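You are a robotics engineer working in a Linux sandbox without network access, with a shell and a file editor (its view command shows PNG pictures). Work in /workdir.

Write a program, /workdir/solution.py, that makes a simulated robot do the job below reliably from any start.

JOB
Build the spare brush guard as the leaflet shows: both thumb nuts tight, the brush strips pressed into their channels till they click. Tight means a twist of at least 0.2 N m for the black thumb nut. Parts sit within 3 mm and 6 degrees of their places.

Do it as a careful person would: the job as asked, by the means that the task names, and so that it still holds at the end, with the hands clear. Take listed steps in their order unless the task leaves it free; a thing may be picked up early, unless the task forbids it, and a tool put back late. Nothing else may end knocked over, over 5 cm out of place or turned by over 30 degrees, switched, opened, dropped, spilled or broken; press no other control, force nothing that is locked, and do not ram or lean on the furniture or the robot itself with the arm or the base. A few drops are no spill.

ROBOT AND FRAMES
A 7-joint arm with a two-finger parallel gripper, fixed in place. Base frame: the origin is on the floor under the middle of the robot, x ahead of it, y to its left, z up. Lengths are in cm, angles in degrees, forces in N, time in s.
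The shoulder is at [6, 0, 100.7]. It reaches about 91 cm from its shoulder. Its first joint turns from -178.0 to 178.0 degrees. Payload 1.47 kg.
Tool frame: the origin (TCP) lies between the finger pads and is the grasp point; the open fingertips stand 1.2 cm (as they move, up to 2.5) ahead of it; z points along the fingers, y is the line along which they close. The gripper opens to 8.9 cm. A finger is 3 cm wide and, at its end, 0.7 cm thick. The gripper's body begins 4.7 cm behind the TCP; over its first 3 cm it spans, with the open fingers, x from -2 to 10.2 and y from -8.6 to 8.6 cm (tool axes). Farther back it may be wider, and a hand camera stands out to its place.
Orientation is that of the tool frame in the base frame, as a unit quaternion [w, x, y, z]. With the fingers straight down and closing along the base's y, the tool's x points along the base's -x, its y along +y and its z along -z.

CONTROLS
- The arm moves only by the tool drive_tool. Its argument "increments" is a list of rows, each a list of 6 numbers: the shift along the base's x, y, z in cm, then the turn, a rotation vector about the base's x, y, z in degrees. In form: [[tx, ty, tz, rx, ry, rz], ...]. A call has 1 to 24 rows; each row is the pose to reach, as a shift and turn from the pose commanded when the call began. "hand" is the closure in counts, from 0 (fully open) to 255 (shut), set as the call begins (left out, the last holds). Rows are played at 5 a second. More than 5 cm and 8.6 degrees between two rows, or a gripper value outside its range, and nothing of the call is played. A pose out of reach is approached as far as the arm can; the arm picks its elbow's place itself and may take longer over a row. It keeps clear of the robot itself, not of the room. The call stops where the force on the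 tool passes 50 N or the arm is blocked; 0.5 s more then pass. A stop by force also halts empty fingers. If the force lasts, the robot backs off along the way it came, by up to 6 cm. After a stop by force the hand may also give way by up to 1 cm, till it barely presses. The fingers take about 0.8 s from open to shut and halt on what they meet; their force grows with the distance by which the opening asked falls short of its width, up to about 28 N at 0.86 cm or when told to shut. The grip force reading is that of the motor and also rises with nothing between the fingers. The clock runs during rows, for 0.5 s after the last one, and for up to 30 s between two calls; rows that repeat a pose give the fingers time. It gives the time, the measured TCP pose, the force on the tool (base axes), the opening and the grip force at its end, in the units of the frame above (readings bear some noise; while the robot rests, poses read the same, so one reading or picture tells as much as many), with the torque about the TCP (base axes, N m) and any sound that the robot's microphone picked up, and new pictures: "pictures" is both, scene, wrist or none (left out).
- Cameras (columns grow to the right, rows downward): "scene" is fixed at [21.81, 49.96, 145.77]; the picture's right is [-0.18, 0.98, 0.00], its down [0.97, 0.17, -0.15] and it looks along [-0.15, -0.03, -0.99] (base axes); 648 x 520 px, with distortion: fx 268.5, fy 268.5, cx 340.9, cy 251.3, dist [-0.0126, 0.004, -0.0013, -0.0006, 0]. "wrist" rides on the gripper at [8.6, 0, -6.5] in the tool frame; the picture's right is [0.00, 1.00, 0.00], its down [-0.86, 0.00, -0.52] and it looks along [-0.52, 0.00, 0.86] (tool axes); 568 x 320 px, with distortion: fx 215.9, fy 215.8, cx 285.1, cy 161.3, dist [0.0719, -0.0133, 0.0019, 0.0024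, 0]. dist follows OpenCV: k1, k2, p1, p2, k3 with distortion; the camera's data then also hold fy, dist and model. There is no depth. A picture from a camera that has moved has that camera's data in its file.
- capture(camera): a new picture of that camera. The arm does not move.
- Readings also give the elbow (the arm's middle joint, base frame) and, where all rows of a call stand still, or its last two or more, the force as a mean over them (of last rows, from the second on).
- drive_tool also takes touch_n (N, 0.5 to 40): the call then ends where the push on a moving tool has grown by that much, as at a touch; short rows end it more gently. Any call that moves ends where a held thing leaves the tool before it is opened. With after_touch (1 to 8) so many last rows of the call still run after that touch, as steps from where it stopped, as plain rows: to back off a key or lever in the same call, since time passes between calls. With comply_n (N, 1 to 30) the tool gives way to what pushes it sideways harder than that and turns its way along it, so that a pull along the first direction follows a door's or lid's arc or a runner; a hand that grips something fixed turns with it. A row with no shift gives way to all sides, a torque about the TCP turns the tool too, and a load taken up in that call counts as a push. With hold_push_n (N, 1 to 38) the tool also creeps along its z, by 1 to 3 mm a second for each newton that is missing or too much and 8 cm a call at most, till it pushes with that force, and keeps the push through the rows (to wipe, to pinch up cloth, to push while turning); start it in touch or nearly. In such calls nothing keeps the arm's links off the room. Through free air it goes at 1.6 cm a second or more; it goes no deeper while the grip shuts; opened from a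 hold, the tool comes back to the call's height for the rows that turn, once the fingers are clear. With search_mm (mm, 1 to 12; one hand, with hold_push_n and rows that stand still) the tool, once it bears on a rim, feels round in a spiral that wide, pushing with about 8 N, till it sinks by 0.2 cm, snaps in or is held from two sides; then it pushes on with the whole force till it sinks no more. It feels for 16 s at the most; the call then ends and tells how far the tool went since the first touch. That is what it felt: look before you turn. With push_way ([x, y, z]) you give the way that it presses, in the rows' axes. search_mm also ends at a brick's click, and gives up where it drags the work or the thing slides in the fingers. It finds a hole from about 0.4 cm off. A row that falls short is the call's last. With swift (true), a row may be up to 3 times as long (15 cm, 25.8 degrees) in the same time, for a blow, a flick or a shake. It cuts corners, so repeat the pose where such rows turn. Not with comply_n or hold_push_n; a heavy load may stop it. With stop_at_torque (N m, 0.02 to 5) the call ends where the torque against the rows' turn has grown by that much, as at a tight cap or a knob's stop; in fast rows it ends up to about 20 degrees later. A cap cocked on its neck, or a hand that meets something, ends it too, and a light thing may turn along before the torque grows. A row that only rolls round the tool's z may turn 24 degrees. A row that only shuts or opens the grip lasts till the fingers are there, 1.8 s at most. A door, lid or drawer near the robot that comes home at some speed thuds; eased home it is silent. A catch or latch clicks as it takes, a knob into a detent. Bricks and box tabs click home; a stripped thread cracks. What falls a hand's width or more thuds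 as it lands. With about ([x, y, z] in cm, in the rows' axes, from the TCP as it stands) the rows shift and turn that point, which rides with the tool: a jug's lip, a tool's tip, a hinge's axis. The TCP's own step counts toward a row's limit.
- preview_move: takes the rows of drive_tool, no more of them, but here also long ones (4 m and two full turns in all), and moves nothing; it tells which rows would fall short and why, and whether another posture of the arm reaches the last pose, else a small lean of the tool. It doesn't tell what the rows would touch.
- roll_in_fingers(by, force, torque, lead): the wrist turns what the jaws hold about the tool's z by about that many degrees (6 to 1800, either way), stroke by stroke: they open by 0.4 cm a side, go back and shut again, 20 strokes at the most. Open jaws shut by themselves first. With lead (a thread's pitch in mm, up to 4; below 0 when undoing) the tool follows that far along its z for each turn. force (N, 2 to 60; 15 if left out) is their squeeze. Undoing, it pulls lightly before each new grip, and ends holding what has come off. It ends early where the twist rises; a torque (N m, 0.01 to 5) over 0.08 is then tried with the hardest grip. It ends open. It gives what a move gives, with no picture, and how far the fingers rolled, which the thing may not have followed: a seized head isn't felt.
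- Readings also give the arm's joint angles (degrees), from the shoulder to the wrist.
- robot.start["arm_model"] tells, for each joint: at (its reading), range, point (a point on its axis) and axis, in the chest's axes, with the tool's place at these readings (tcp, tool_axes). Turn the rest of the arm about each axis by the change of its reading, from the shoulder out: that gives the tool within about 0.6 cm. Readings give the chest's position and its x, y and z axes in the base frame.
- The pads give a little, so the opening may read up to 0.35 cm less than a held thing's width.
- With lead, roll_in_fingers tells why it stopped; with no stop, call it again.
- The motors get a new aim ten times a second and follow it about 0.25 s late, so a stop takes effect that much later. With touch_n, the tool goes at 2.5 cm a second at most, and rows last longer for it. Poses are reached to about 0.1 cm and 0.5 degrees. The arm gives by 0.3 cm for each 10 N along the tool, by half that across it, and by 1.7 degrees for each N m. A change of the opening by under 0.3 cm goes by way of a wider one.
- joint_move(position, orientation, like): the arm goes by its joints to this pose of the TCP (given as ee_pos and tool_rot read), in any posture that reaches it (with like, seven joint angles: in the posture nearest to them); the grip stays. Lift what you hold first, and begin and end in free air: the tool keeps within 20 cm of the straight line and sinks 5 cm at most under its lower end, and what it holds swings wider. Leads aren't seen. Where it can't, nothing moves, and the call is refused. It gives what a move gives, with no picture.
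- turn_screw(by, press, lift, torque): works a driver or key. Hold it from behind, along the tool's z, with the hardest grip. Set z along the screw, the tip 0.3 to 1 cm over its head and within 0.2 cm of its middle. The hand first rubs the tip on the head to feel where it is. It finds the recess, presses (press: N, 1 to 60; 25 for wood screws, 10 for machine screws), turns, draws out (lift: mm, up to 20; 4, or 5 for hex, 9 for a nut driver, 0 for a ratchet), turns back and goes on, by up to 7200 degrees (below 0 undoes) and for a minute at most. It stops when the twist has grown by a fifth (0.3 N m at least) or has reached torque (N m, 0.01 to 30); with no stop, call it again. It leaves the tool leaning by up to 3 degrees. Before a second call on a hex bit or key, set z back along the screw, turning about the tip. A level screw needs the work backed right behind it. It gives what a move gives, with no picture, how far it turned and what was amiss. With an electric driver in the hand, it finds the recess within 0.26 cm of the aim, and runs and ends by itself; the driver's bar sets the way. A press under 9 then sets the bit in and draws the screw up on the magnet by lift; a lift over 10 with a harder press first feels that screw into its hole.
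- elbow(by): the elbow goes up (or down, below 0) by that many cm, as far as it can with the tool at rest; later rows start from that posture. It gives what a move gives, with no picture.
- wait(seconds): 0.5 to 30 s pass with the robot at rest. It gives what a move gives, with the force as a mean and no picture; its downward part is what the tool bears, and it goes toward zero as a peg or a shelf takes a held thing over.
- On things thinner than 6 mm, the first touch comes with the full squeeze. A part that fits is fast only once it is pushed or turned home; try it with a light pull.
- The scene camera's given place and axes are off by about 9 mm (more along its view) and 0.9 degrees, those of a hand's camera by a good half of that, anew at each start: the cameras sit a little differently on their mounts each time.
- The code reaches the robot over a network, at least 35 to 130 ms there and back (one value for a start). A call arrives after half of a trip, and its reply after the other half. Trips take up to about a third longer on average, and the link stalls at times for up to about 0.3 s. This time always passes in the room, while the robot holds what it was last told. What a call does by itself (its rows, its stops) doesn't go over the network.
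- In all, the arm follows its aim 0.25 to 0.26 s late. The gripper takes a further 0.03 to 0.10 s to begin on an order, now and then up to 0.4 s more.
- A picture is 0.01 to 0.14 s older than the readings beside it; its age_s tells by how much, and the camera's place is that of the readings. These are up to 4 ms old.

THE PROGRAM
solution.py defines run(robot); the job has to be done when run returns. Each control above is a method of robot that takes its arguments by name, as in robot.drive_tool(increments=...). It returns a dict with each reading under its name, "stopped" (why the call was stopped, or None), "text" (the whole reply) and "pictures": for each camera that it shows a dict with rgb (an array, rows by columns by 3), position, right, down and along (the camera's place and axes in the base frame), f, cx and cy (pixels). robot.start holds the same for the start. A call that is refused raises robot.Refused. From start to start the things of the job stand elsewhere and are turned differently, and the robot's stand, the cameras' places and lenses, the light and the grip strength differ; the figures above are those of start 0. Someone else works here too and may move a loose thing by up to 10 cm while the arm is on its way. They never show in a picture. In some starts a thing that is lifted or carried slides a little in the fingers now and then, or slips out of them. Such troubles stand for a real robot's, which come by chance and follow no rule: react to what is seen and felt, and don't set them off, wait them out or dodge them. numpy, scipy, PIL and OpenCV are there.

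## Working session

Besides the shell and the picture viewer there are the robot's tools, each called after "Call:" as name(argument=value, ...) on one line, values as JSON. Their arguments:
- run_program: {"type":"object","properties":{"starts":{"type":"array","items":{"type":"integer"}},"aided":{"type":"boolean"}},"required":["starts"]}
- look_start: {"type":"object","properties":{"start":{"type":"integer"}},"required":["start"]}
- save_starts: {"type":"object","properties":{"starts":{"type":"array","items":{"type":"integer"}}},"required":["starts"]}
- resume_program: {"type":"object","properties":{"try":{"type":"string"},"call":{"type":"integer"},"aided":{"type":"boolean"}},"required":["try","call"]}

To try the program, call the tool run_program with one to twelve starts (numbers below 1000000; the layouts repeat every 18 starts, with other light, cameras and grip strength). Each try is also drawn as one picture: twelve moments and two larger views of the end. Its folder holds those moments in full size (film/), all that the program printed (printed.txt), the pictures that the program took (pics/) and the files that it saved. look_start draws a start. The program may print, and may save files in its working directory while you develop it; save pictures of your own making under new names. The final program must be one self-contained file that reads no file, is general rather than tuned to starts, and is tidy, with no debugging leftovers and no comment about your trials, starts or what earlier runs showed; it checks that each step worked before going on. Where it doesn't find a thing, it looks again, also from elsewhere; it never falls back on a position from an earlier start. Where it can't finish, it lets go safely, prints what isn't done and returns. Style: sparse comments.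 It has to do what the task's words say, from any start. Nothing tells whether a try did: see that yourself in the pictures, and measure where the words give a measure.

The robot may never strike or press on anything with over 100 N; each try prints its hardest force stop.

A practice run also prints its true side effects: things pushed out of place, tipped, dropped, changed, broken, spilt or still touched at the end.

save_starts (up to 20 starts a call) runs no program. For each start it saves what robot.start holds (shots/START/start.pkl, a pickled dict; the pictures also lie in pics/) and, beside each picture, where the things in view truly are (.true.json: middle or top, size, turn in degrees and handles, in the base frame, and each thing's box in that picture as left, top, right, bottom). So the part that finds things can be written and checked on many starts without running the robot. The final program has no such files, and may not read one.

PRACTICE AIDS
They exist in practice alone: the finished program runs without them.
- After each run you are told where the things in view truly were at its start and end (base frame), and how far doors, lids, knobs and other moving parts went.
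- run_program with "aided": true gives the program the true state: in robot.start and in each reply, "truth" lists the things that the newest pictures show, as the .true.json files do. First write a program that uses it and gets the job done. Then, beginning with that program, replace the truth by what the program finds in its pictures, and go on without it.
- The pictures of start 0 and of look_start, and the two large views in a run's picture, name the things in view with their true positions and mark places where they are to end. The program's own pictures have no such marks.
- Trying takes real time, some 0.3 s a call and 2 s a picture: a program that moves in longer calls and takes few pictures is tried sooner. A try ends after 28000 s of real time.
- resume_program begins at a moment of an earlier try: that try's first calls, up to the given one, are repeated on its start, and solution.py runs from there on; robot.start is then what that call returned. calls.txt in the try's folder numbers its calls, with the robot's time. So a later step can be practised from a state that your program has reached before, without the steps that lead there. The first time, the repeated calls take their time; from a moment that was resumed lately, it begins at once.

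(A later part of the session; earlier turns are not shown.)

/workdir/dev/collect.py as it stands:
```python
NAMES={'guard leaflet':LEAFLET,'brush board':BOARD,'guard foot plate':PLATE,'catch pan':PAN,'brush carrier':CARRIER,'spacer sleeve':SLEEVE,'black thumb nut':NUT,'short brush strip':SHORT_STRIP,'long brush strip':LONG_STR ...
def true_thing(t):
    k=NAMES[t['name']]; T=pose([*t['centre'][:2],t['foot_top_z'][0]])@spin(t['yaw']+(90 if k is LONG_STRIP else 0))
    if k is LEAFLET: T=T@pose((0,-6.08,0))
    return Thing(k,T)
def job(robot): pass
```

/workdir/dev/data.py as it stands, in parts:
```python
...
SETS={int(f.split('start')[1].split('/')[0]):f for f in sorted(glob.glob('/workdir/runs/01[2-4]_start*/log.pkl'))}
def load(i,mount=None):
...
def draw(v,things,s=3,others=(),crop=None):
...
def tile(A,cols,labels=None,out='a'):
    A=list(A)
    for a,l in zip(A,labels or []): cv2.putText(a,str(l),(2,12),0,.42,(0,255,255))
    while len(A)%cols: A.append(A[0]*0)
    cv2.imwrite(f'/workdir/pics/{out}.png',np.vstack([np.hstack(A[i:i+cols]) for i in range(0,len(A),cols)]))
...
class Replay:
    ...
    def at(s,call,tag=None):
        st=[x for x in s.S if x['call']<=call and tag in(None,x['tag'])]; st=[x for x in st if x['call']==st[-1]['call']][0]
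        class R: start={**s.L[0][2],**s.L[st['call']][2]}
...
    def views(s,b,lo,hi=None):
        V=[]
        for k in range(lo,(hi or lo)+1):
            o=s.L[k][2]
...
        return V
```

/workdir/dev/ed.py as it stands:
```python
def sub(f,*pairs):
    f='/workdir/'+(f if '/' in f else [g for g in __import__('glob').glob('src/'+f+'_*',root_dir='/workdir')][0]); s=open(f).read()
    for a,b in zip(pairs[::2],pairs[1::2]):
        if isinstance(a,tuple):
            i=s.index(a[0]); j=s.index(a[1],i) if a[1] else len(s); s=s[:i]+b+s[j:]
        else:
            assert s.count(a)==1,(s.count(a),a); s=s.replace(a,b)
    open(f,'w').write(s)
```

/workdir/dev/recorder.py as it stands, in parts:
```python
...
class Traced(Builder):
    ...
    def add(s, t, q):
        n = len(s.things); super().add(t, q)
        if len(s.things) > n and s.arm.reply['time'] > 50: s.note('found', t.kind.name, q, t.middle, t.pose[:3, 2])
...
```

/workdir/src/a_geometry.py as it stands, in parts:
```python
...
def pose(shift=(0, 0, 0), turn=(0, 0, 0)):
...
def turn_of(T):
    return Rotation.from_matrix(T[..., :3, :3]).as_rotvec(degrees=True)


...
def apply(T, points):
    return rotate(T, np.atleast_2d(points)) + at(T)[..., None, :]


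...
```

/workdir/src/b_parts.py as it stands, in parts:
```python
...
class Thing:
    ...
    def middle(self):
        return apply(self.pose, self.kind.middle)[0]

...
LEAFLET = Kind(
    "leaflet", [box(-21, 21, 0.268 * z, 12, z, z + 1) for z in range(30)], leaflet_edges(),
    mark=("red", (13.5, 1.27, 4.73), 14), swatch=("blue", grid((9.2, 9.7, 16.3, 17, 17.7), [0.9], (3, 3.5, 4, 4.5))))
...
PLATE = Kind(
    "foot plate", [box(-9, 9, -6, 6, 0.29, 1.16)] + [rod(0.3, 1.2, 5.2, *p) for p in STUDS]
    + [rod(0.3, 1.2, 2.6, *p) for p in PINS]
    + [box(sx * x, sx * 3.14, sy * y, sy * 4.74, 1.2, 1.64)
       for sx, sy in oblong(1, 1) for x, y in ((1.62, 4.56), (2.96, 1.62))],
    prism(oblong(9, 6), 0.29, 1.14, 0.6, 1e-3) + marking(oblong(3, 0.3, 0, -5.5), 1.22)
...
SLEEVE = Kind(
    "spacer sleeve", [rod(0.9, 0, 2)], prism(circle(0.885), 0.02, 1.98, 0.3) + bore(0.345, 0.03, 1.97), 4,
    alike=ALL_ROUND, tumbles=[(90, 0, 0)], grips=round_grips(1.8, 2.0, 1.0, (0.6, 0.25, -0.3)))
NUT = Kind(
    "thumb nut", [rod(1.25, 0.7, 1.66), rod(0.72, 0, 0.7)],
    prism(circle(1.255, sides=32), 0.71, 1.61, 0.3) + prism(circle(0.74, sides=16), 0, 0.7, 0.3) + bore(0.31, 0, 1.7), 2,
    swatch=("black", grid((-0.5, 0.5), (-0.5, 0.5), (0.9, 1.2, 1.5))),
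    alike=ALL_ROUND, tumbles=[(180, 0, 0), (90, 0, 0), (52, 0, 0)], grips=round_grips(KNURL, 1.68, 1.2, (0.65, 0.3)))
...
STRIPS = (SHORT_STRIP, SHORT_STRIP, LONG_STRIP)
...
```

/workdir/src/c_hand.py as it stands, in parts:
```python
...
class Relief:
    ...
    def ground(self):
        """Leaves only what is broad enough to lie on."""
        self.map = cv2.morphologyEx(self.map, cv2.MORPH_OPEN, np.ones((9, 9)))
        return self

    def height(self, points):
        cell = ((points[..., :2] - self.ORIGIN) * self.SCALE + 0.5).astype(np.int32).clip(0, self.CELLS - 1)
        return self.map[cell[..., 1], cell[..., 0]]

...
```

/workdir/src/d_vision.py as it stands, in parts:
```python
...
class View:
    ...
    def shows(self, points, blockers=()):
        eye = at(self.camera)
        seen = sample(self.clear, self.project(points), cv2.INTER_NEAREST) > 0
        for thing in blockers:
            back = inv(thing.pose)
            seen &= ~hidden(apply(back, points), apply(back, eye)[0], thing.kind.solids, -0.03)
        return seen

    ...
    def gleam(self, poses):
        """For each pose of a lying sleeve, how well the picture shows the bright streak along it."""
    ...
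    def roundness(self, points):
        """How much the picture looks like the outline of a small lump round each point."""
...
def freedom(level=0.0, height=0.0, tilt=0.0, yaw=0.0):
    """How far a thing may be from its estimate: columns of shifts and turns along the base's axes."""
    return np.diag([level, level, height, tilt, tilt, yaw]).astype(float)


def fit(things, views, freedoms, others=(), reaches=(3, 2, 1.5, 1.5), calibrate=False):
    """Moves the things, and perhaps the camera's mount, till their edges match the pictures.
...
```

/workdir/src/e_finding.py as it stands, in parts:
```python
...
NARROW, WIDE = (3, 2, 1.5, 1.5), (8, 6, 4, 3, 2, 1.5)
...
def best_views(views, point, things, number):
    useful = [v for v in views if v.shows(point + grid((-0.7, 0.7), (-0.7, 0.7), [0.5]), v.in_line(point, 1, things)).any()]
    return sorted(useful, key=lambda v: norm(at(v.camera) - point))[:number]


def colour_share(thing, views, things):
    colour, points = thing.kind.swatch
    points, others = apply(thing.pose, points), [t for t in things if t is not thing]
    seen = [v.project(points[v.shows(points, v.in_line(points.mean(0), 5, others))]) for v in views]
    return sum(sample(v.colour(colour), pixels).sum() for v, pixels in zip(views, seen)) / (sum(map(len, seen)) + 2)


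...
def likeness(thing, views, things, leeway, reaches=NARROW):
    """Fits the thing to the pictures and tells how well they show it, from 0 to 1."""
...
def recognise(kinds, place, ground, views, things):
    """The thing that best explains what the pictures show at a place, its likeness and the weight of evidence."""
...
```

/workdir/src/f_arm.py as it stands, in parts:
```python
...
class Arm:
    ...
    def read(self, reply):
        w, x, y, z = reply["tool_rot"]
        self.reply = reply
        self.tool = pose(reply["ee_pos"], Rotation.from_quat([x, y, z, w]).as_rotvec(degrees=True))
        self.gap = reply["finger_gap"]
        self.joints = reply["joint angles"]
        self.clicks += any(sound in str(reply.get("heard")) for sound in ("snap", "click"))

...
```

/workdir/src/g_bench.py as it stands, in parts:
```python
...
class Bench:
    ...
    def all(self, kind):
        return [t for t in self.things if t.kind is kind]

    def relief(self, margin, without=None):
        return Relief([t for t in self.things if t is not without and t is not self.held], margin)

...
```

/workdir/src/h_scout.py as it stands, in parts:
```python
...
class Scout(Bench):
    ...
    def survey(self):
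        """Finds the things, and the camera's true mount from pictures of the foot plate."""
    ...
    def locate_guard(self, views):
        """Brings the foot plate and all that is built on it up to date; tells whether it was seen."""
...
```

```bash
cd /workdir/dev && cat data.py t8.py t18.py cases.py show.py; ls; ls ../runs | tail -30
```

```text
import glob,pickle,sys,types
import numpy as np
np.set_printoptions(precision=2,suppress=True,linewidth=190)
for f in sorted(glob.glob('/workdir/src/[a-z]_*.py')): exec(compile(open(f).read(),f,'exec'))
exec(open('/workdir/dev/collect.py').read().split('def job')[0])
SETS={int(f.split('start')[1].split('/')[0]):f for f in sorted(glob.glob('/workdir/runs/01[2-4]_start*/log.pkl'))}
def load(i,mount=None):
    L=[];note=None
    for k,(_,_,o) in enumerate(pickle.load(open(SETS.get(i,i),'rb'))):
        note=o['note'] or note; o['call']=k
        if o['pictures']: o['note']=note; note=None; L.append(o)
    mount=np.eye(4) if mount is None else mount
    casts=[]; V=[View(o['pictures']['wrist'],o['finger_gap'],mount,casts) for o in L]
    T={}
    for o,v in zip(L,V):
        v.o=o
        for t in o.get('truth',[]):
            if t['name'] in NAMES and not any(k[0]==t['name'] and norm(np.subtract(k[1],t['centre']))<.5 for k in T):
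                T[(t['name'],tuple(t['centre']))]=th=true_thing(t); th.true=t
    return V,list(T.values())
def draw(v,things,s=3,others=(),crop=None):
    im=cv2.resize((255*(v.rgb[...,::-1]/255)**.75).astype('uint8'),None,fx=s,fy=s,interpolation=cv2.INTER_CUBIC)
    for t in things:
        P,uv,n,_=v.edges(t.kind,t.pose,[o for o in others if o is not t and o.kind is not LEAFLET])
        if not len(P): continue
        m=v.nearest_edges(uv,n,1.5)
        for p,d in zip(uv,m): cv2.circle(im,tuple(np.int32(((p+.5)*s-.5)*16)),14,(0,255,0) if abs(d)<.9 else (0,0,255),-1,cv2.LINE_AA,4)
    if crop:
        c=(v.project(things[0].middle)+.5)*s; im=cv2.warpAffine(im,np.array([[1,0,crop[0]//2-int(c[0])],[0,1,crop[1]//2-int(c[1])]],float),crop)
    return im
def tile(A,cols,labels=None,out='a'):
    A=list(A)
    for a,l in zip(A,labels or []): cv2.putText(a,str(l),(2,12),0,.42,(0,255,255))
    while len(A)%cols: A.append(A[0]*0)
    cv2.imwrite(f'/workdir/pics/{out}.png',np.vstack([np.hstack(A[i:i+cols]) for i in range(0,len(A),cols)]))
def err(t,T0): return np.r_[at(t.pose)-at(T0),turn_of(t.pose@inv(T0))[2]]
def loadcal(i):
    M=pickle.load(open('/workdir/data/mounts.pkl','rb'))[i]
    V,T=load(i,M[0])
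    for t,P in zip(T,M[1]): t.pose=P
    return V,T
exec(open('/workdir/dev/recorder.py').read().split('RESUME = None')[0])
class Replay:
    def __init__(s,run,start):
        s.dir=glob.glob(f'/workdir/runs/*{run}_start{start}')[0]; s.L=pickle.load(open(s.dir+'/log.pkl','rb')); s.S=pickle.load(open(s.dir+'/states.pkl','rb')); s.casts=[colour_cast(np.float32(o['pictures']['wrist']['rgb'])) for _,_,o in s.L[1:40] if o['pictures']]
    def at(s,call,tag=None):
        st=[x for x in s.S if x['call']<=call and tag in(None,x['tag'])]; st=[x for x in st if x['call']==st[-1]['call']][0]
        class R: start={**s.L[0][2],**s.L[st['call']][2]}
        b=Builder(R); Traced.restore(b,st); b.casts=list(s.casts); b.note=lambda *a:print(*map(_fmt,a)); return b
    def views(s,b,lo,hi=None):
        V=[]
        for k in range(lo,(hi or lo)+1):
            o=s.L[k][2]
            if o['pictures']: V.append(View(o['pictures']['wrist'],o['finger_gap'],b.mount,b.casts)); V[-1].o=o; V[-1].call=k
        return V
from data import *
import time
class R: pass
def hook(b,T):
    orig=b.add; b.notes=[]
    def add(t,q):
        e=min([norm(t.middle[:2]-o.true['centre'][:2]) for o in T if o.kind is t.kind],default=99); n=len(b.things); orig(t,q); took=len(b.things)>n
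        nm=t.kind.name.split()[-1][:3]
        if e<1.5: b.notes.append(f"{nm}{q*100:.0f}"+('' if took else '-')+(f'(e{e:.1f})' if e>.25 and t.kind not in(LEAFLET,PLATE) else ''))
        elif q>.45: b.notes.append(f"[{'TOOK' if took else ''}{nm}{q*100:.0f}]")
    b.add=add
if __name__=='__main__':
  for i in sorted(SETS):
    V,T=load(i); r=R(); r.start=V[0].o; b=Scout(r); b.mount=V[0].mount; it=iter(V[1:])
    if i not in (1,7,8,9,10,14,16): it=iter(V[1:8]+V[10:13])
    if i==9: it=iter(V[1:4]+[v for k,v in enumerate(load('/workdir/runs/013_start9/log.pkl',b.mount)[0]) if k in(4,5,6,7,10,11,12)])
    b.travel=b.look=lambda *a,**k: next(it); hook(b,T); t0=time.time()
    try: b.survey()
    except (Trouble,StopIteration) as e: print('FAIL',repr(e))
    print(i,' '.join(b.notes),'missing',[k.name for k in KINDS if b.missing(k)],round(time.time()-t0))
from cases import *
def work(runs):
    res=[]
    for name,b,k,t,V,C in cases([SLEEVE,NUT],runs):
        ground = b.relief(0).ground()
        pl = lumps(V, b.things, hull_of((b.area[:, None] + circle(13)).reshape(-1, 2)))
        pl=[p for p in pl if all(norm(x.middle[:2]-p)>1.6 for x in b.things if x.kind.round)]
        for i,p in enumerate(pl[:8]):
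            th,q,w=recognise([SLEEVE,NUT],p,ground.height(p),V,b.things); e=norm(th.middle-t['centre'])
            P=np.r_[p,ground.height(p)+1][None]; r=[v.roundness(P)[0] for v in V if v.shows(P)[0]]; r=sum(r)/(len(r)+.7)
            (sh,),(n,)=fit([th],V,[freedom()],b.things,[1.5]); col=colour_share(th,V,b.things) if th.kind is NUT else 1.
            tilt=np.degrees(np.arccos(th.pose[2,2].clip(-1,1))); d=dict(name=name,k=k.name[-3:],tilt=int(t['tilt']),i=i,true=norm(p-t['centre'][:2])<1,got=th.kind.name[-3:],gt=int(tilt),e=e,q=q,sh=sh,col=col,n=int(n),w=w,r=r,at=th.middle)
            if d['true'] and C:
                th2,q2,w2=recognise([SLEEVE,NUT],p,ground.height(p),V+C[1:3],b.things); d.update(e2=norm(th2.middle-t['centre']),q2=q2,w2=w2,da=np.degrees(np.arccos(min(1,abs(th2.pose[:3,2]@th.pose[:3,2])))))
            res.append(d)
    return res
if __name__=='__main__':
  res=both(work)
  f=lambda d:print(' '.join(f'{k}={v:.2f}' if isinstance(v,(float,np.floating)) else str(v) for k,v in d.items() if k!='true' and (k!='at' or not d['true'])))
  for d in res:
    if d['true'] and (d['q']<.7 or d['e']>.2 or d.get('da',0)>7): f(d)
  print()
  for d in res:
    if not d['true'] and d['e']>1.5 and d['q']>.55: f(d)
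from data import *
import time,os
_ALL=KINDS+(WALL,)
def cases(kinds,runs=None):
    for d in sorted(glob.glob('/workdir/runs/020_start*')):
        s=d.split('start')[1]
        if runs and int(s) not in runs: continue
        R=Replay('020',s)
        for k,lo,mid,hi,t in pickle.load(open(d+'/cases.pkl','rb')):
            if _ALL[k] in kinds:
                b=R.at(lo,'drop'); yield f'{s}/{lo}',b,_ALL[k],t,R.views(b,lo,mid-1),R.views(b,mid,hi)
    if SLEEVE in kinds:
      for run,s,c,p in ((15,4,98,(30.8,30.2)),(17,0,68,(32.4,33.6)),(17,0,105,(51.9,39.2)),(17,0,163,(46.4,13.5))):
        if runs and s not in runs: continue
        R=Replay(run,s); b=R.at(c,'view'); V=R.views(b,c-7,c)[-3:]
        t=[t for v in V for t in v.o['truth'] if norm(np.subtract(t['centre'][:2],p))<.5][0]
        b.things=[x for x in b.things if not(x.kind is SLEEVE and norm(x.middle[:2]-(44.06,31.56))<1)]
        yield f'{run}.{s}/{c}',b,SLEEVE,t,V,[]
def both(f):
    import multiprocessing as mp
    with mp.Pool(2) as P: return sum(P.map(f,[(20,23,25,26,4),(28,29,31,34,0)]),[])
import pickle,sys,glob,numpy as np
from scipy.spatial.transform import Rotation as R
np.set_printoptions(precision=2,suppress=True,linewidth=200)
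d=glob.glob(f'/workdir/runs/*{sys.argv[1]}_start{sys.argv[2]}')[0]
L=pickle.load(open(d+'/log.pkl','rb'))
for rg in sys.argv[3:]:
  a,b=map(int,rg.split('-'))
  for i in range(a,min(b+1,len(L))):
    n,kw,o=L[i]; kw=dict(kw); inc=kw.pop('increments',None); kw.pop('push_way',0)
    print(i,f"t{o['time']:.1f}",n[:5] if inc is None else f'{len(inc)}x{np.round(inc[-1],1)[[2,5]]}',' '.join(f'{k[:5]}={v}' for k,v in kw.items()) if inc else '',o['ee_pos'],'F',o['ft_force'],'M',o['moment'],'g',o['finger_gap'],(o['stopped'] or '')[8:50],o.get('heard',''),o.get('the tool went since the first touch',''))
base.py
base2.py
cal.npy
cal0.py
cal1.py
cal2.npy
cal2.py
cal3.py
cal4.npy
cal4.py
cases.py
collect.py
data.py
dims.py
drops.py
ed.py
exp1.py
exp2.py
exp3.py
fake.py
held.py
ik0.py
inhand.py
nuts.py
recorder.py
sheet.py
show.py
t1.py
t10.py
t11.py
t12.py
t13.py
t14.py
t15.py
t16.py
t17.py
t18.py
t19.py
t2.py
t20.py
t21.py
t22.py
t23.py
t24.py
t25.py
t26.py
t3.py
t4.py
t5.py
t6.py
t7.py
t8.py
t9.py
truth.py
v.py
vis0.py
017_start3
017_start4
017_start6
017_start9
018_start1
019_start3
020_start20
020_start23
020_start25
020_start26
020_start28
020_start29
020_start31
020_start34
021_start37
021_start38
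021_start41
021_start43
022_start36
022_start39
022_start40
022_start42
022_start44
022_start45
022_start46
022_start47
022_start48
022_start49
022_start50
022_start51
```

```bash
cd /workdir/dev && time python t8.py 2>&1 | tail -40
```

```text
0 lea89 pla90 boa93 car90 pan84 str74 str78 str70 nut84 nut96 sle93 sle95 sle91 sle53 missing [] 15
1 lea91 pla92 boa89 car88 pan86 str80 str77 str79 nut92 nut93 sle92 sle93 sle91 sle91 missing [] 16
2 lea85 pla94 boa75 car80 pan68 str50- str64 str63 str53 nut88 nut84 sle89 sle95 sle89- sle89 sle83 missing [] 21
3 lea78 pla92 boa82 car91 pan82 str80 str81 str72 nut92 sle92 sle96 nut91 sle90 sle48- missing ['spacer sleeve'] 14
4 lea89 pla96 boa86 car89 pan70 str76 str72 str73 nut96 nut96 sle96 sle94 sle90 sle68 missing [] 15
5 lea80 pla93 boa86 car92 pan91 str74 str84 str68 nut91 sle98 sle94 sle92 sle96 nut95 missing [] 12
6 lea72 pla89 boa94 car82 pan64 str70 str64 str59 sle95 sle93 nut94 sle87 sle87- sle92 nut79 missing [] 15
7 lea89 pla94 boa97 car88 pan79 str80 str66 str61 nut98 nut90 sle93 sle94 sle93 sle88 missing [] 14
8 lea86 pla85 boa89 car91 pan85 str84 str76 str80 nut93 nut94 sle92 sle92 sle92- sle88 sle90 missing [] 13
9 lea92 pla95 boa88 car85 pan83 str72 str74 str66 sle89 sle95 nut96 sle88 nut93 sle89 missing [] 17
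10 lea91 pla77 boa85 car91 pan79 str79 str81 str72 sle95 sle93 nut93 sle88 nut90 sle95 missing [] 15
11 [TOOKlea71] pla89 boa82 car87 pan68 str66 str58 str63 nut93 sle95 sle93 nut85 sle89 sle85 missing [] 14
12 lea70 pla54 boa71 car86 pan76 str52 str65 str56 nut85 sle87 sle92 sle89 nut92 sle88 missing [] 11
13 lea92 pla92 boa78 car87 pan64 str61 str65 str59 nut94 nut93 sle95 sle93 sle90 sle91 missing [] 12
14 lea93 pla94 boa97 car91 pan84 str85 str82 str77 nut92 sle97 sle93 nut87 sle89 sle92 missing [] 15
15 lea88 pla91 boa81 car86 pan86 str76 str73 str70 nut97 sle94 sle95 sle94 nut94 sle67 missing [] 13
16 lea94 pla91 boa92 car88 pan81 str67 str74 str56 sle93 nut92 nut95 sle91 sle89 sle88 missing [] 13
17 lea85 pla71 boa79 car84 pan65 str54 str65 str59 sle86 nut92 sle89 sle90 nut85 sle86 missing [] 15
real	4m30.655s
user	4m30.164s
sys	0m0.947s
```

```bash
cd /workdir/dev && cat > t27.py <<'E'
from data import *
import multiprocessing as mp
class R: pass
def one(i):
    V,T=load(i); r=R(); r.start=V[0].o; b=Scout(r); b.mount=V[0].mount; it=iter(V[1:])
    if i not in (1,7,8,9,10,14,16): it=iter(V[1:8]+V[10:13])
    if i==9: it=iter(V[1:4]+[v for k,v in enumerate(load('/workdir/runs/013_start9/log.pkl',b.mount)[0]) if k in(4,5,6,7,10,11,12)])
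    b.travel=b.look=lambda *a,**k: next(it)
    import data; out=[]
    orig=data.lumps
    def spy(views,things,area):
        pl=orig(views,things,area); g=b.relief(0).ground()
        for p in pl[:14]:
            P=np.r_[p,g.height(p)+1][None]; r=[v.roundness(P)[0] for v in views if v.shows(P,[t for t in things if t.kind in STRIPS])[0]]; r=sum(r)/(len(r)+.7)
            tr=[o for o in T if o.kind.round and norm(o.middle[:2]-p)<1.2]
            if tr and r>.5: continue
            th,q,w=recognise([SLEEVE,NUT],p,g.height(p),views,things)
            if tr or q>.45: out.append(f"{'T' if tr else 'f'}{th.kind.name[-3]} r{r:.2f} q{q:.2f} w{w:.0f}")
        return []
    data.lumps=spy; b.survey(); data.lumps=orig
    L=b.all(LEAFLET)[0]; e=[norm(L.middle[:2]-o.middle[:2]) for o in T if o.kind is LEAFLET]
    return f'{i} leaf{np.round(e,1)} '+' | '.join(out)
with mp.Pool(2) as P:
    for s in P.imap(one,sorted(SETS)): print(s,flush=True)
E
OMP_NUM_THREADS=1 python t27.py
```

```text
0 leaf[0.1] Te r0.48 q0.93 w111 | Te r0.48 q0.95 w100 | Te r0.44 q0.91 w83 | Te r0.42 q0.53 w46
1 leaf[0.] Te r0.50 q0.92 w122 | Te r0.45 q0.91 w84 | Te r0.45 q0.93 w93 | Te r0.37 q0.91 w91 | Tn r0.34 q0.88 w42
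2 leaf[0.1] Te r0.39 q0.95 w78 | Te r0.36 q0.83 w62 | Te r0.36 q0.89 w83 | Te r0.35 q0.89 w70 | Te r0.30 q0.89 w73
3 leaf[0.] Te r0.35 q0.48 w28 | fn r0.30 q0.48 w9
4 leaf[0.1] Te r0.48 q0.96 w117 | Te r0.44 q0.90 w92 | Te r0.39 q0.68 w33 | Te r0.38 q0.94 w92
5 leaf[0.1] Te r0.46 q0.97 w129 | Te r0.44 q0.92 w93 | Te r0.43 q0.94 w117 | Te r0.39 q0.96 w90
6 leaf[0.] Te r0.49 q0.95 w126 | Tn r0.48 q0.79 w48 | Te r0.43 q0.93 w119 | Te r0.43 q0.87 w85 | Te r0.37 q0.92 w55 | fe r0.32 q0.87 w58
7 leaf[0.] Te r0.50 q0.93 w113 | Te r0.48 q0.93 w122 | Te r0.46 q0.94 w114
8 leaf[0.] fn r0.29 q0.49 w6 | Te r0.27 q0.92 w116
9 leaf[0.] Te r0.49 q0.95 w113 | Te r0.46 q0.88 w100 | Te r0.45 q0.89 w80 | Te r0.36 q0.89 w115 | fn r0.30 q0.47 w7
10 leaf[0.1] Te r0.49 q0.88 w85 | fn r0.27 q0.54 w14
11 leaf[0.7] Te r0.46 q0.93 w106 | Te r0.44 q0.95 w110 | Te r0.41 q0.85 w72
12 leaf[0.1] Te r0.49 q0.87 w116 | Te r0.47 q0.89 w97 | Te r0.46 q0.92 w113 | fn r0.34 q0.49 w19 | fe r0.29 q0.86 w26
13 leaf[0.1] Te r0.44 q0.90 w54 | Te r0.42 q0.95 w106 | Te r0.40 q0.93 w105 | Te r0.36 q0.91 w52 | fe r0.29 q0.87 w16 | fn r0.27 q0.51 w6
14 leaf[0.1] Te r0.48 q0.92 w74 | Te r0.47 q0.93 w109 | Te r0.47 q0.89 w76 | Te r0.45 q0.97 w119
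15 leaf[0.1] Tn r0.50 q0.94 w60 | Te r0.47 q0.67 w37 | Te r0.47 q0.94 w109 | Te r0.45 q0.95 w96 | Te r0.42 q0.94 w78
16 leaf[0.1] Te r0.48 q0.88 w64 | Te r0.44 q0.93 w116 | Te r0.41 q0.89 w65 | Te r0.39 q0.91 w70
17 leaf[0.1] Te r0.48 q0.90 w89 | Te r0.47 q0.89 w96 | Te r0.45 q0.86 w78 | fe r0.28 q0.45 w-6
```

```bash
cd /workdir/dev && cat > t28.py <<'E'
from data import *
# scores of strips in pockets, full and empty, from the views of whole runs
for run,s in [(21,37),(21,38),(21,41),(21,43),(22,39),(22,40),(22,45),(22,46),(22,47),(22,48),(22,49),(22,50)]:
    R=Replay(run,s); notes=open(R.dir+'/notes.txt').read().splitlines(); out=[]
    for l in notes:
        if 'inspect' in l:
            c=int(l.split()[0]); b=R.at(c,'view'); V=R.views(b,max(0,c-6),c)[-2:]
            part=[t for t in b.things if t.seat and t.seat not in b.done][0]
            b.locate_guard(V); part.pose=W=b.all(PLATE)[0].pose@part.seat.pose; m=part.middle
            q=likeness(part,V,b.things,freedom(0.2, 0.3, 2, 0 if part.kind.round else 2), (5, 3, 2, 1.5))
            off=part.middle-m; tu=norm(turn_of(part.pose@inv(W))); part.pose=W
            t=f"{part.kind.name[-3:]}{q*100:.0f}"+(f"(o{abs(off).max():.2f})" if abs(off).max()>.12 else '')+(f"(t{tu:.0f})" if tu>3 else '')
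            out.append(t)
    print(s,' '.join(out))
E
python t28.py
```

```text
37 pan80(t4) eve83 eve82 eve82 eve87 ier91 nut80 nut81 rip52 rip76(o0.16) rip57
38 pan75 eve82(o0.14) eve79 eve83 eve82 ier84 nut76(o0.13) nut79 rip68 rip61 rip45(o0.14)
41 pan90 eve93 eve86 eve88 eve90 ier91 nut85(o0.23) nut84 rip72 rip64 rip46
43 pan83 eve87 eve81 eve87 eve90 ier91 nut81(o0.14) nut79 rip67(o0.20) rip64 rip57(o0.17)
39 pan84 eve75 eve79 eve88 eve89 ier87 nut81 nut82 rip63(o0.21) rip62(o0.14) rip69
40 pan83 eve81 eve87 eve83 eve88 ier81 nut82 nut80 rip51(o0.19) rip49(o0.16) rip63(o0.16)
45 pan86 pan91 eve79 eve82 eve88 eve90 ier93 nut84 nut77 rip71(o0.17) rip60(o0.23) rip52
46 pan84(o0.13) eve85 eve84 eve88 eve88 ier88 nut80 nut81 rip52 rip51(o0.18) rip72
47 pan90 eve86 eve81 eve90 eve86 ier90 nut81 nut79 rip67 rip60 rip71(o0.38) rip61
48 pan92 eve84 eve84 eve88 eve93 ier89 nut92 nut80 rip72 rip65(o0.21) rip67
49 pan88 eve80 eve84 eve92 eve88 ier87 nut75 nut82 rip69(o0.13) rip54(o0.24) rip64
50 pan84 eve78 eve78 eve86 eve85 ier86 nut83 nut77 rip65(o0.12) rip56(o0.15) rip59(o0.16)
```

```bash
cd /workdir/dev && cat > t29.py <<'E'
from data import *
import data
class R: pass
A=[];Lb=[]
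def one(i):
    V,T=load(i); r=R(); r.start=V[0].o; b=Scout(r); b.mount=V[0].mount; it=iter(V[1:])
    if i not in (1,7,8,9,10,14,16): it=iter(V[1:8]+V[10:13])
    b.travel=b.look=lambda *a,**k: next(it)
    orig=data.lumps
    def spy(views,things,area):
        pl=orig(views,things,area); g=b.relief(0).ground()
        for p in pl[:14]:
            tr=[o for o in T if o.kind.round and norm(o.middle[:2]-p)<1.2]
            th,q,w=recognise([SLEEVE,NUT],p,g.height(p),views,things)
            if (not tr and q>.8) or (tr and q<.6):
                print(i,p,th.middle,th.pose[:3,2],q,w,min(norm(o.middle-th.middle) for o in T))
                for v in best_views(views,th.middle,things,4): A.append(draw(v,[th],5,crop=(200,200))); Lb.append(f'{i} {q:.2f}')
        return []
    data.lumps=spy; b.survey(); data.lumps=orig
for i in (0,3,12,13): one(i)
tile(A,8,Lb,'a')
R=Replay(21,38); c=[int(l.split()[0]) for l in open(R.dir+'/notes.txt') if 'inspect' in l][-1]
b=R.at(c,'view'); V=R.views(b,c-6,c)[-2:]; part=[t for t in b.things if t.seat and t.seat not in b.done][0]
b.locate_guard(V); print(colour_share(part,V,b.things),fit([part],V,[freedom()],b.things,[1.5]))
tile([draw(v,[part],4,b.things,(600,500)) for v in V],2,out='b')
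E
python t29.py
```

```text
0 [62.21 27.92] [62.26 27.97 74.9 ] [-0.63 -0.78  0.  ] 0.5311805994549567 45.64741070105492 0.13574736146885757
3 [58.91 33.67] [59.16 33.37 74.9 ] [-0.74 -0.67  0.  ] 0.47948336532414587 28.34262620392844 0.12337860494576725
12 [42.65 28.07] [43.54 26.85 75.55] [0. 0. 1.] 0.8597285067873304 26.233826791078403 0.07957221645818915
13 [33.07 13.85] [33.81 12.54 75.03] [0. 0. 1.] 0.8721531100478469 16.187771891220738 0.0635839620955779
0.50511533 (array([0.58]), array([83.]))
```

View /workdir/pics/a.png

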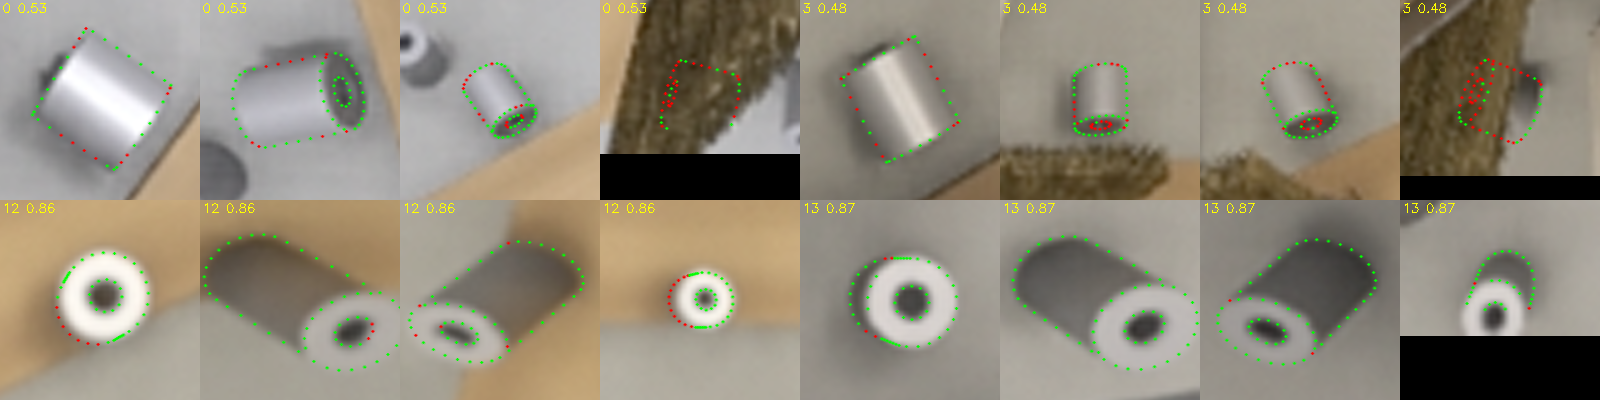

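View /workdir/pics/b.png

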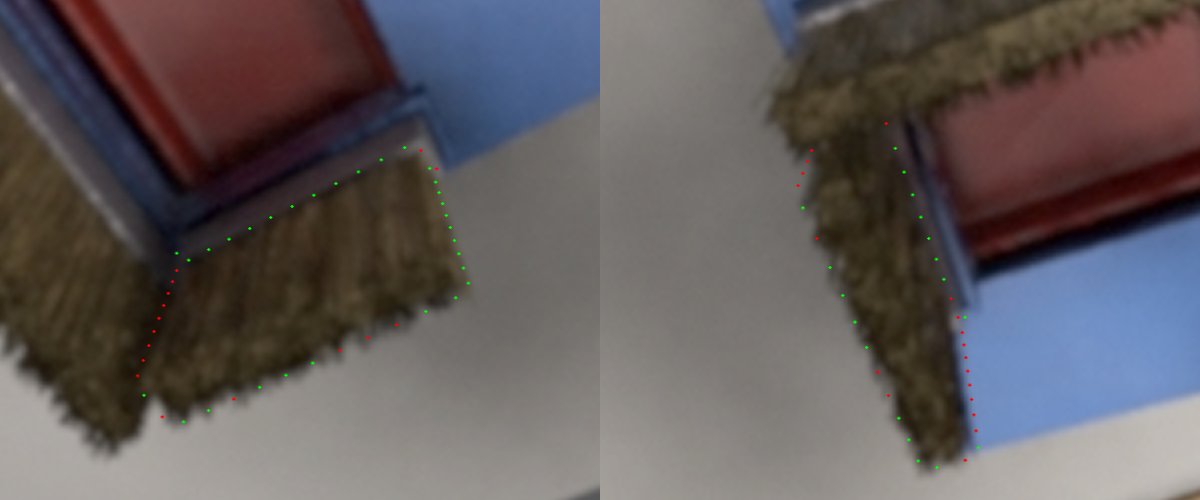

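```bash
cd /workdir/dev && cat t15.py; python t15.py 022 2>&1 | tail -40; cat drops.py | head -70
```

```text
from data import *
# true pose of held strips in the tool frame at each picture
for d in sorted(glob.glob('/workdir/runs/02[12]_start*')+glob.glob('/workdir/runs/017_start*')):
    run,s=d.split('/')[-1].split('_start'); R=Replay(run,s); out=[]
    for st in R.S:
        if st['tag']=='view' and st['held'] is not None:
            k=_ALL[st['things'][st['held']][0]] if 0 else (KINDS+(WALL,))[st['things'][st['held']][0]]
            o=R.L[st['call']][2]; w,x,y,z=o['tool_rot']; tool=pose(o['ee_pos'],Rotation.from_quat([x,y,z,w]).as_rotvec(degrees=True))
            m=apply(tool@st['in_hand'],k.middle)[0]
            T=[t for t in o['truth'] if t['name'].endswith(k.name) and norm(t['centre']-m)<7]
            if not T: continue
            t=min(T,key=lambda t:norm(t['centre']-m)); e=(t['centre']-m)@tool[:3,:3]
            if norm(e)>.3: out.append(f"{st['call']} {k.name[:7]} {e} tilt{t['tilt']:.0f} g{o['finger_gap']}")
    if out: print(run,s,' | '.join(out))
017 1 119 thumb n [-0.04 -0.01 -0.37] tilt0 g2.42 | 250 long br [ 1.9  -0.    1.05] tilt4 g1.03 | 261 long br [ 2.1  -0.04  0.98] tilt6 g1.03 | 270 long br [ 2.03 -0.15  0.86] tilt7 g1.03 | 280 long br [ 2.13 -0.16  0.83] tilt8 g1.03
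017 4 26 catch p [-0.05  0.02  0.33] tilt0 g5.6 | 117 spacer  [ 0.23 -0.05  0.58] tilt14 g1.74 | 624 long br [0.09 0.02 1.03] tilt1 g1.03 | 632 long br [ 0.06 -0.06  1.21] tilt0 g0.99 | 640 long br [ 0.08 -0.01  1.65] tilt1 g0.99 | 751 short b [-0.71  0.03 -0.08] tilt0 g0.99
017 9 372 long br [-0.1  -0.03  0.75] tilt1 g0.98 | 381 long br [-0.07  0.    0.76] tilt1 g1.0 | 389 long br [-0.07  0.02  0.71] tilt0 g1.04 | 399 long br [-0.08 -0.04  0.75] tilt0 g1.04
022 42 132 thumb n [ 0.01  0.05 -0.38] tilt0 g2.42 | 309 long br [ 3.96  0.17 -0.23] tilt124 g1.17 | 315 long br [ 6.4   0.24 -1.68] tilt154 g1.11
022 44 317 short b [-0.33  0.11  2.9 ] tilt7 g1.1 | 348 short b [3.67 3.53 4.25] tilt84 g0.98 | 370 short b [2.5  3.39 4.52] tilt85 g1.02
022 45 26 catch p [-0.09 -0.05  0.33] tilt0 g5.61
022 51 91 spacer  [-0.21 -0.14  3.44] tilt91 g0.0
def run(robot):
    r = Recorder(robot); b = Traced(r); a=b.arm; rng=np.random.default_rng(int(robot.start['pictures']['wrist']['rgb'].sum()))
    b.note=lambda *a:None; cases=[]
    def truths(views,name): return list({tuple(t['centre']):t for v in views for t in v if t['name'].endswith(name)}.values())
    try:
        b.survey()
        for k in (1,6,3,2,7,4,9,8,0,5):
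          try:
            seat=SEATS[k]; kind=seat.kind
            parts=[t for t in b.all(kind) if not hasattr(t,'dropped')]
            plan=b.pick(b.choose(parts,seat),seat); part=b.held; part.dropped=True
            tool=b.tool_for(b.goal(seat))[1]; goal=raised(tool,seat.entry+1.3)
            path=b.route(goal,b.outline(),1.1); n=len(path)
            big=kind in (PAN,CARRIER)
            cut=max(3,int(n*rng.uniform(*((.55,.95) if big else (.3,.6) if kind in STRIPS else (.25,1)))))
            path=path[:cut]; path[2:,2]+=0 if big else rng.uniform(0,3)
            if kind is SLEEVE or kind in STRIPS: path[:,3:5]+=np.linspace(0,1,cut)[:,None]*unit(a.aim[:2,0])*12
            a.follow(path,2.0)
            a.drive(a.line(nudged(a.aim,unit((path[-1]-path[-3])[:3]*[1,1,0])*(0 if big else 2.5)+UP*.5),1.0),min(8.9,b.width+6)); b.held=None; a.rise(9,2); b.things.remove(part)
            b.state('drop'); lo=len(r.log); place=at(a.tool)
            for way in ((-70, 10), (0, -15), (70, 10)): b.look((*place[:2], TABLE + 1), 28, *way)
            T=truths([o['truth'] for _,_,o in r.log[lo:] if o['pictures']],kind.name)
            T=[t for t in T if all(norm(t['centre']-o.middle)>1 for o in b.all(kind))]
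            if not T: print(kind.name,'lost'); continue
            t=T[0]; mid=len(r.log)
            rest=kind.rests[1] if t['tilt']>45 and not big else np.eye(4)
            part.pose=pose(t['centre'])@spin(t['yaw']+90*(kind is LONG_STRIP))@pose(turn=turn_of(rest))@pose(-kind.middle); b.things.append(part)
            for way in ((115,30),(35,25),(-35,-25),(-115,30)): b.look(t['centre'],19,*way)
            cases.append((_ALL.index(kind),lo,mid,len(r.log)-1,t)); print(kind.name[-6:],t['tilt'],t['foot_top_z'][0],end=' | ')
          except Trouble as e:
            print('T',str(e)[:40],end=' | ')
            if b.held: p=b.held; b.let_go(a.tool@b.in_hand); b.things.remove(p)
          except ValueError: pass
    finally:
        _pk.dump(r.log, open('log.pkl', 'wb')); _pk.dump(b.states, open('states.pkl', 'wb')); _pk.dump(cases, open('cases.pkl', 'wb'))
```

```bash
cd /workdir/dev && cat > e1.py <<'E'
from ed import sub
sub('a','def turn_of(T):','def upright(T):\n    return abs(T[2, 2]) > 0.9\n\n\ndef turn_of(T):')
sub('e','scores = np.mean([view.gleam(poses) for view in views], 0)','scores = np.sort([view.gleam(poses) for view in views], 0)[len(views) // 4:].mean(0)',
 'if thing.kind is SLEEVE and abs(thing.pose[2, 2]) < 0.5:','if thing.kind is SLEEVE and not upright(thing.pose):',
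 '''            guesses, upright = [], kind.round and abs(rest[2, 2]) > 0.99
            for yaw in np.arange(0, 360, 360 if upright else np.clip(40 / kind.radius, 3, 22.5)):''',
 '''            guesses = []
            for yaw in np.arange(0, 360, 360 if kind.round and upright(rest) else np.clip(40 / kind.radius, 3, 22.5)):''')
sub('g','''    upright = abs(part.pose[2, 2]) > 0.99
    if part.kind in STRIPS and upright:''','''    if part.kind in STRIPS and upright(part.pose):''',
 'if part.kind.round and not upright:','if part.kind.round and not upright(part.pose):',
 'kind.round and abs(rest[2, 2]) > 0.99','kind.round and upright(rest)',
 ('        return np.vstack([points, apply(self.in_hand, self.held.kind.skin)]) if self.held else points','\n    def swing_over'),
 '''        if not self.held:
            return points
        drops = np.outer(np.arange(0, sag(self.held.kind) + 1, 2.5), self.arm.aim[2, :3])
        return np.vstack([points, *apply(pose(-drops) @ self.in_hand, self.held.kind.skin)])
''',
 'def skewed(part):','''def sag(kind):
    """How far a part can slip down and still be held: a strip is caught by its bristles."""
    return 5.0 if kind in STRIPS else 0.0


def skewed(part):''')
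sub('h','yaw=0 if thing.kind.round and abs(before[2, 2]) > 0.99 else 4','yaw=0 if thing.kind.round and upright(before) else 4',
 '(((3, 2, 1.5, 1.5), 0), (WIDE, 0.03))','((NARROW, 0), (WIDE, 0.03))',
 'if weight > 0 and self.missing','if weight > (0 if score > 0.7 else 20) and self.missing',
 'self.add(strip, likeness(strip, views, self.things, freedom(), [1.5]))','self.add(strip, 0.1 + likeness(strip, views, self.things, freedom(), [1.5]))')
E
python e1.py; sed -i "s/if d\['true'\] and (d\['q'\]<.7 or/if d['true'] and (d['w']<25 or d['q']<.7 or/" t18.py; OMP_NUM_THREADS=1 python t18.py; cat t21.py
```

```text
20/96 eve 88 1 eve 89 e=0.14 q=0.75 sh=0.58 col=1.00 150 w=20.89 r=0.37 e2=0.10 q2=0.79 w2=40.09 da=0.00
20/118 nut 180 0 nut 179 e=0.07 q=0.83 sh=0.83 col=0.95 210 w=87.48 r=0.67 e2=0.57 q2=0.80 w2=74.06 da=7.24
25/143 eve 90 1 eve 89 e=0.09 q=0.66 sh=0.77 col=1.00 143 w=31.54 r=0.46 e2=0.04 q2=0.68 w2=41.69 da=3.00
28/73 eve 90 0 eve 89 e=0.14 q=0.83 sh=0.53 col=1.00 137 w=14.22 r=0.43 e2=0.14 q2=0.82 w2=11.76 da=0.00
31/75 eve 90 0 eve 89 e=0.09 q=0.73 sh=0.44 col=1.00 126 w=23.75 r=0.47 e2=0.09 q2=0.69 w2=31.30 da=0.00
31/119 nut 65 0 nut 0 e=0.45 q=0.58 sh=0.59 col=0.95 138 w=41.49 r=0.58 e2=0.04 q2=0.74 w2=52.10 da=63.83
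31/141 eve 17 0 eve 0 e=0.41 q=0.75 sh=0.78 col=1.00 160 w=73.74 r=0.55 e2=0.12 q2=0.76 w2=87.60 da=12.61
34/107 eve 90 1 eve 89 e=0.25 q=0.71 sh=0.54 col=1.00 170 w=21.44 r=0.49 e2=0.20 q2=0.74 w2=30.71 da=3.00
17.0/68 eve 90 0 eve 89 e=0.08 q=0.67 sh=0.67 col=1.00 160 w=19.89 r=0.39
17.0/105 eve 90 0 eve 89 e=0.04 q=0.68 sh=0.71 col=1.00 136 w=27.40 r=0.50

23/30 eve 0 5 nut 89 e=18.55 q=0.58 sh=0.66 col=0.78 96 w=14.19 r=0.29 [52.9  35.31 76.45]
23/53 eve 90 0 nut 0 e=6.29 q=0.98 sh=1.00 col=0.95 150 w=88.33 r=0.70 [30.51 37.02 74.83]
23/75 eve 90 0 nut 0 e=14.60 q=0.95 sh=0.97 col=0.95 149 w=90.28 r=0.68 [30.51 37.02 74.83]
25/30 eve 0 7 eve 0 e=16.03 q=0.56 sh=0.58 col=1.00 86 w=10.90 r=0.30 [45.89 27.87 76.2 ]
25/143 eve 90 0 nut 89 e=3.68 q=0.73 sh=0.74 col=0.92 118 w=31.13 r=0.52 [59.17 29.45 75.25]
28/29 eve 0 6 eve 0 e=35.12 q=0.57 sh=0.73 col=1.00 11 w=-1.30 r=0.30 [65.31 49.32 75.  ]
28/29 eve 0 7 eve 0 e=9.61 q=0.58 sh=0.56 col=1.00 78 w=-1.92 r=0.29 [41.75 38.53 75.55]
28/51 nut 90 2 nut 89 e=41.53 q=0.59 sh=0.59 col=0.82 51 w=17.69 r=0.30 [64.34 51.45 75.25]
31/97 eve 0 7 eve 0 e=33.96 q=0.58 sh=0.62 col=1.00 50 w=3.17 r=0.27 [51.7  18.27 75.55]
34/57 eve 180 7 nut 89 e=26.39 q=0.65 sh=0.68 col=0.86 93 w=10.43 r=0.29 [43.5  26.57 76.45]
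34/107 eve 90 0 nut 0 e=24.86 q=0.90 sh=0.92 col=0.92 113 w=55.77 r=0.51 [60.48 12.11 74.83]
17.0/105 eve 90 1 eve 89 e=20.22 q=0.66 sh=0.70 col=1.00 136 w=25.82 r=0.42 [32.48 33.58 74.9 ]
from cases import *
KK={'big':[PAN,CARRIER],'strip':[LONG_STRIP,SHORT_STRIP]}[sys.argv[1]]
def work(runs):
    res=[]
    for name,b,k,t,V,C in cases(KK,runs):
        n=len(b.things); t0=time.time(); log=[]; add=b.add
        b.add=lambda th,q:(log.append((th,q)),add(th,q))
        b.locate_guard(V); b.discover(V,[k]); new=b.things[n:]
        txt=f"{name} {k.name[:7]} tilt {t['tilt']:.0f} z {t['foot_top_z']} {time.time()-t0:.0f}s: "
        for th,q in log:
            e=norm(th.middle-t['centre'])
            if e<3 or th in new: txt+=f"{'TOOK' if th in new else ''} q{q:.2f} e{e:.2f} tilt{np.degrees(np.arccos(th.pose[2,2].clip(-1,1))):.0f} | "
        for th in new:
            p=b.plan(th,b.goal([s for s in SEATS if s.kind is k][0])); txt+=f' plan {p.cost:.0f}'
        near=sorted([th for th,q in log],key=lambda th:norm(th.middle-t['centre']))[:1]
        ims=[]
        for v in (V[0],V[1]):
            im=draw(v,near,1.8,b.things); c=(v.project(np.array(t['centre']))+.5)*1.8; W=280 if k in(PAN,CARRIER) else 175; H=220 if W>200 else 170; ims.append(cv2.warpAffine(im,np.array([[1,0,W//2-int(c[0])],[0,1,H//2-int(c[1])]],float),(W,H)))
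        res.append((name,txt,ims))
    return res
res=both(work)
for r in res: print(r[1])
if sys.argv[1]=='big': tile([r[2][1] for r in res],5,[r[0] for r in res])
else: tile([i for r in res for i in r[2]],8,[x for r in res for x in (r[0],'')])
```

```bash
cd /workdir && grep -n "upright\|sag(" src/*.py && grep -n "weight >" src/*.py
```

```text
src/a_geometry.py:46:def upright(T):
src/b_parts.py:104:    upright = [grip(abs(pitch) / 8 + 8 * (depths[0] - depth) ** 2 + 5 * abs(aside),
src/b_parts.py:111:    return upright + slanted + by_ends
src/e_finding.py:71:    if thing.kind is SLEEVE and not upright(thing.pose):
src/e_finding.py:97:            for yaw in np.arange(0, 360, 360 if kind.round and upright(rest) else np.clip(40 / kind.radius, 3, 22.5)):
src/g_bench.py:7:def sag(kind):
src/g_bench.py:14:    if part.kind in STRIPS and upright(part.pose):
src/g_bench.py:16:    if part.kind.round and not upright(part.pose):
src/g_bench.py:83:        drops = np.outer(np.arange(0, sag(self.held.kind) + 1, 2.5), self.arm.aim[2, :3])
src/g_bench.py:178:                     for yaw in ((0,) if kind.round and upright(rest) else range(0, 360, 60))]
src/h_scout.py:81:        leeway = freedom(0.5, yaw=0 if thing.kind.round and upright(before) else 4)
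src/h_scout.py:19:            if weight > (0 if score > 0.7 else 20) and self.missing(thing.kind):
src/h_scout.py:99:            found = [(weight, thing.pose) for thing, score, weight in found if score > 0.5 and weight > 15]
```

```bash
cd /workdir/dev && OMP_NUM_THREADS=1 timeout 560 python t21.py strip
```

```text
20/162 short b tilt 90 z [74.5, 75.7] 1s: TOOK q0.65 e0.10 tilt90 |  plan 24
20/183 long br tilt 89 z [73.9, 77.8] 1s: 
23/124 short b tilt 0 z [74.0, 80.7] 2s: TOOK q0.67 e0.05 tilt0 |  plan 3
23/146 long br tilt 95 z [74.0, 75.7] 1s: TOOK q0.64 e0.12 tilt99 |  plan inf
25/168 short b tilt 0 z [74.6, 81.3] 2s: TOOK q0.70 e0.12 tilt0 |  plan 0
25/189 long br tilt 96 z [74.0, 76.8] 1s: 
26/163 short b tilt 95 z [74.6, 76.4] 4s: TOOK q0.56 e10.45 tilt90 |  plan 19
28/162 short b tilt 0 z [74.6, 81.3] 3s: TOOK q0.70 e0.11 tilt0 |  plan 5
28/183 long br tilt 89 z [75.1, 76.4] 1s: TOOK q0.59 e0.10 tilt90 |  plan inf
29/121 short b tilt 67 z [74.5, 78.2] 1s: TOOK q0.64 e0.10 tilt67 |  plan 12
29/143 long br tilt 81 z [73.9, 76.5] 1s: TOOK q0.65 e0.72 tilt90 |  plan inf
31/163 short b tilt 89 z [74.5, 75.8] 1s: TOOK q0.71 e0.20 tilt90 |  plan 15
31/185 long br tilt 79 z [75.1, 77.5] 4s: TOOK q0.71 e0.14 tilt77 |  plan 81
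34/136 short b tilt 90 z [74.5, 78.2] 1s: 
34/158 long br tilt 0 z [75.2, 81.9] 3s: TOOK q0.64 e0.28 tilt2 |  plan 1
```

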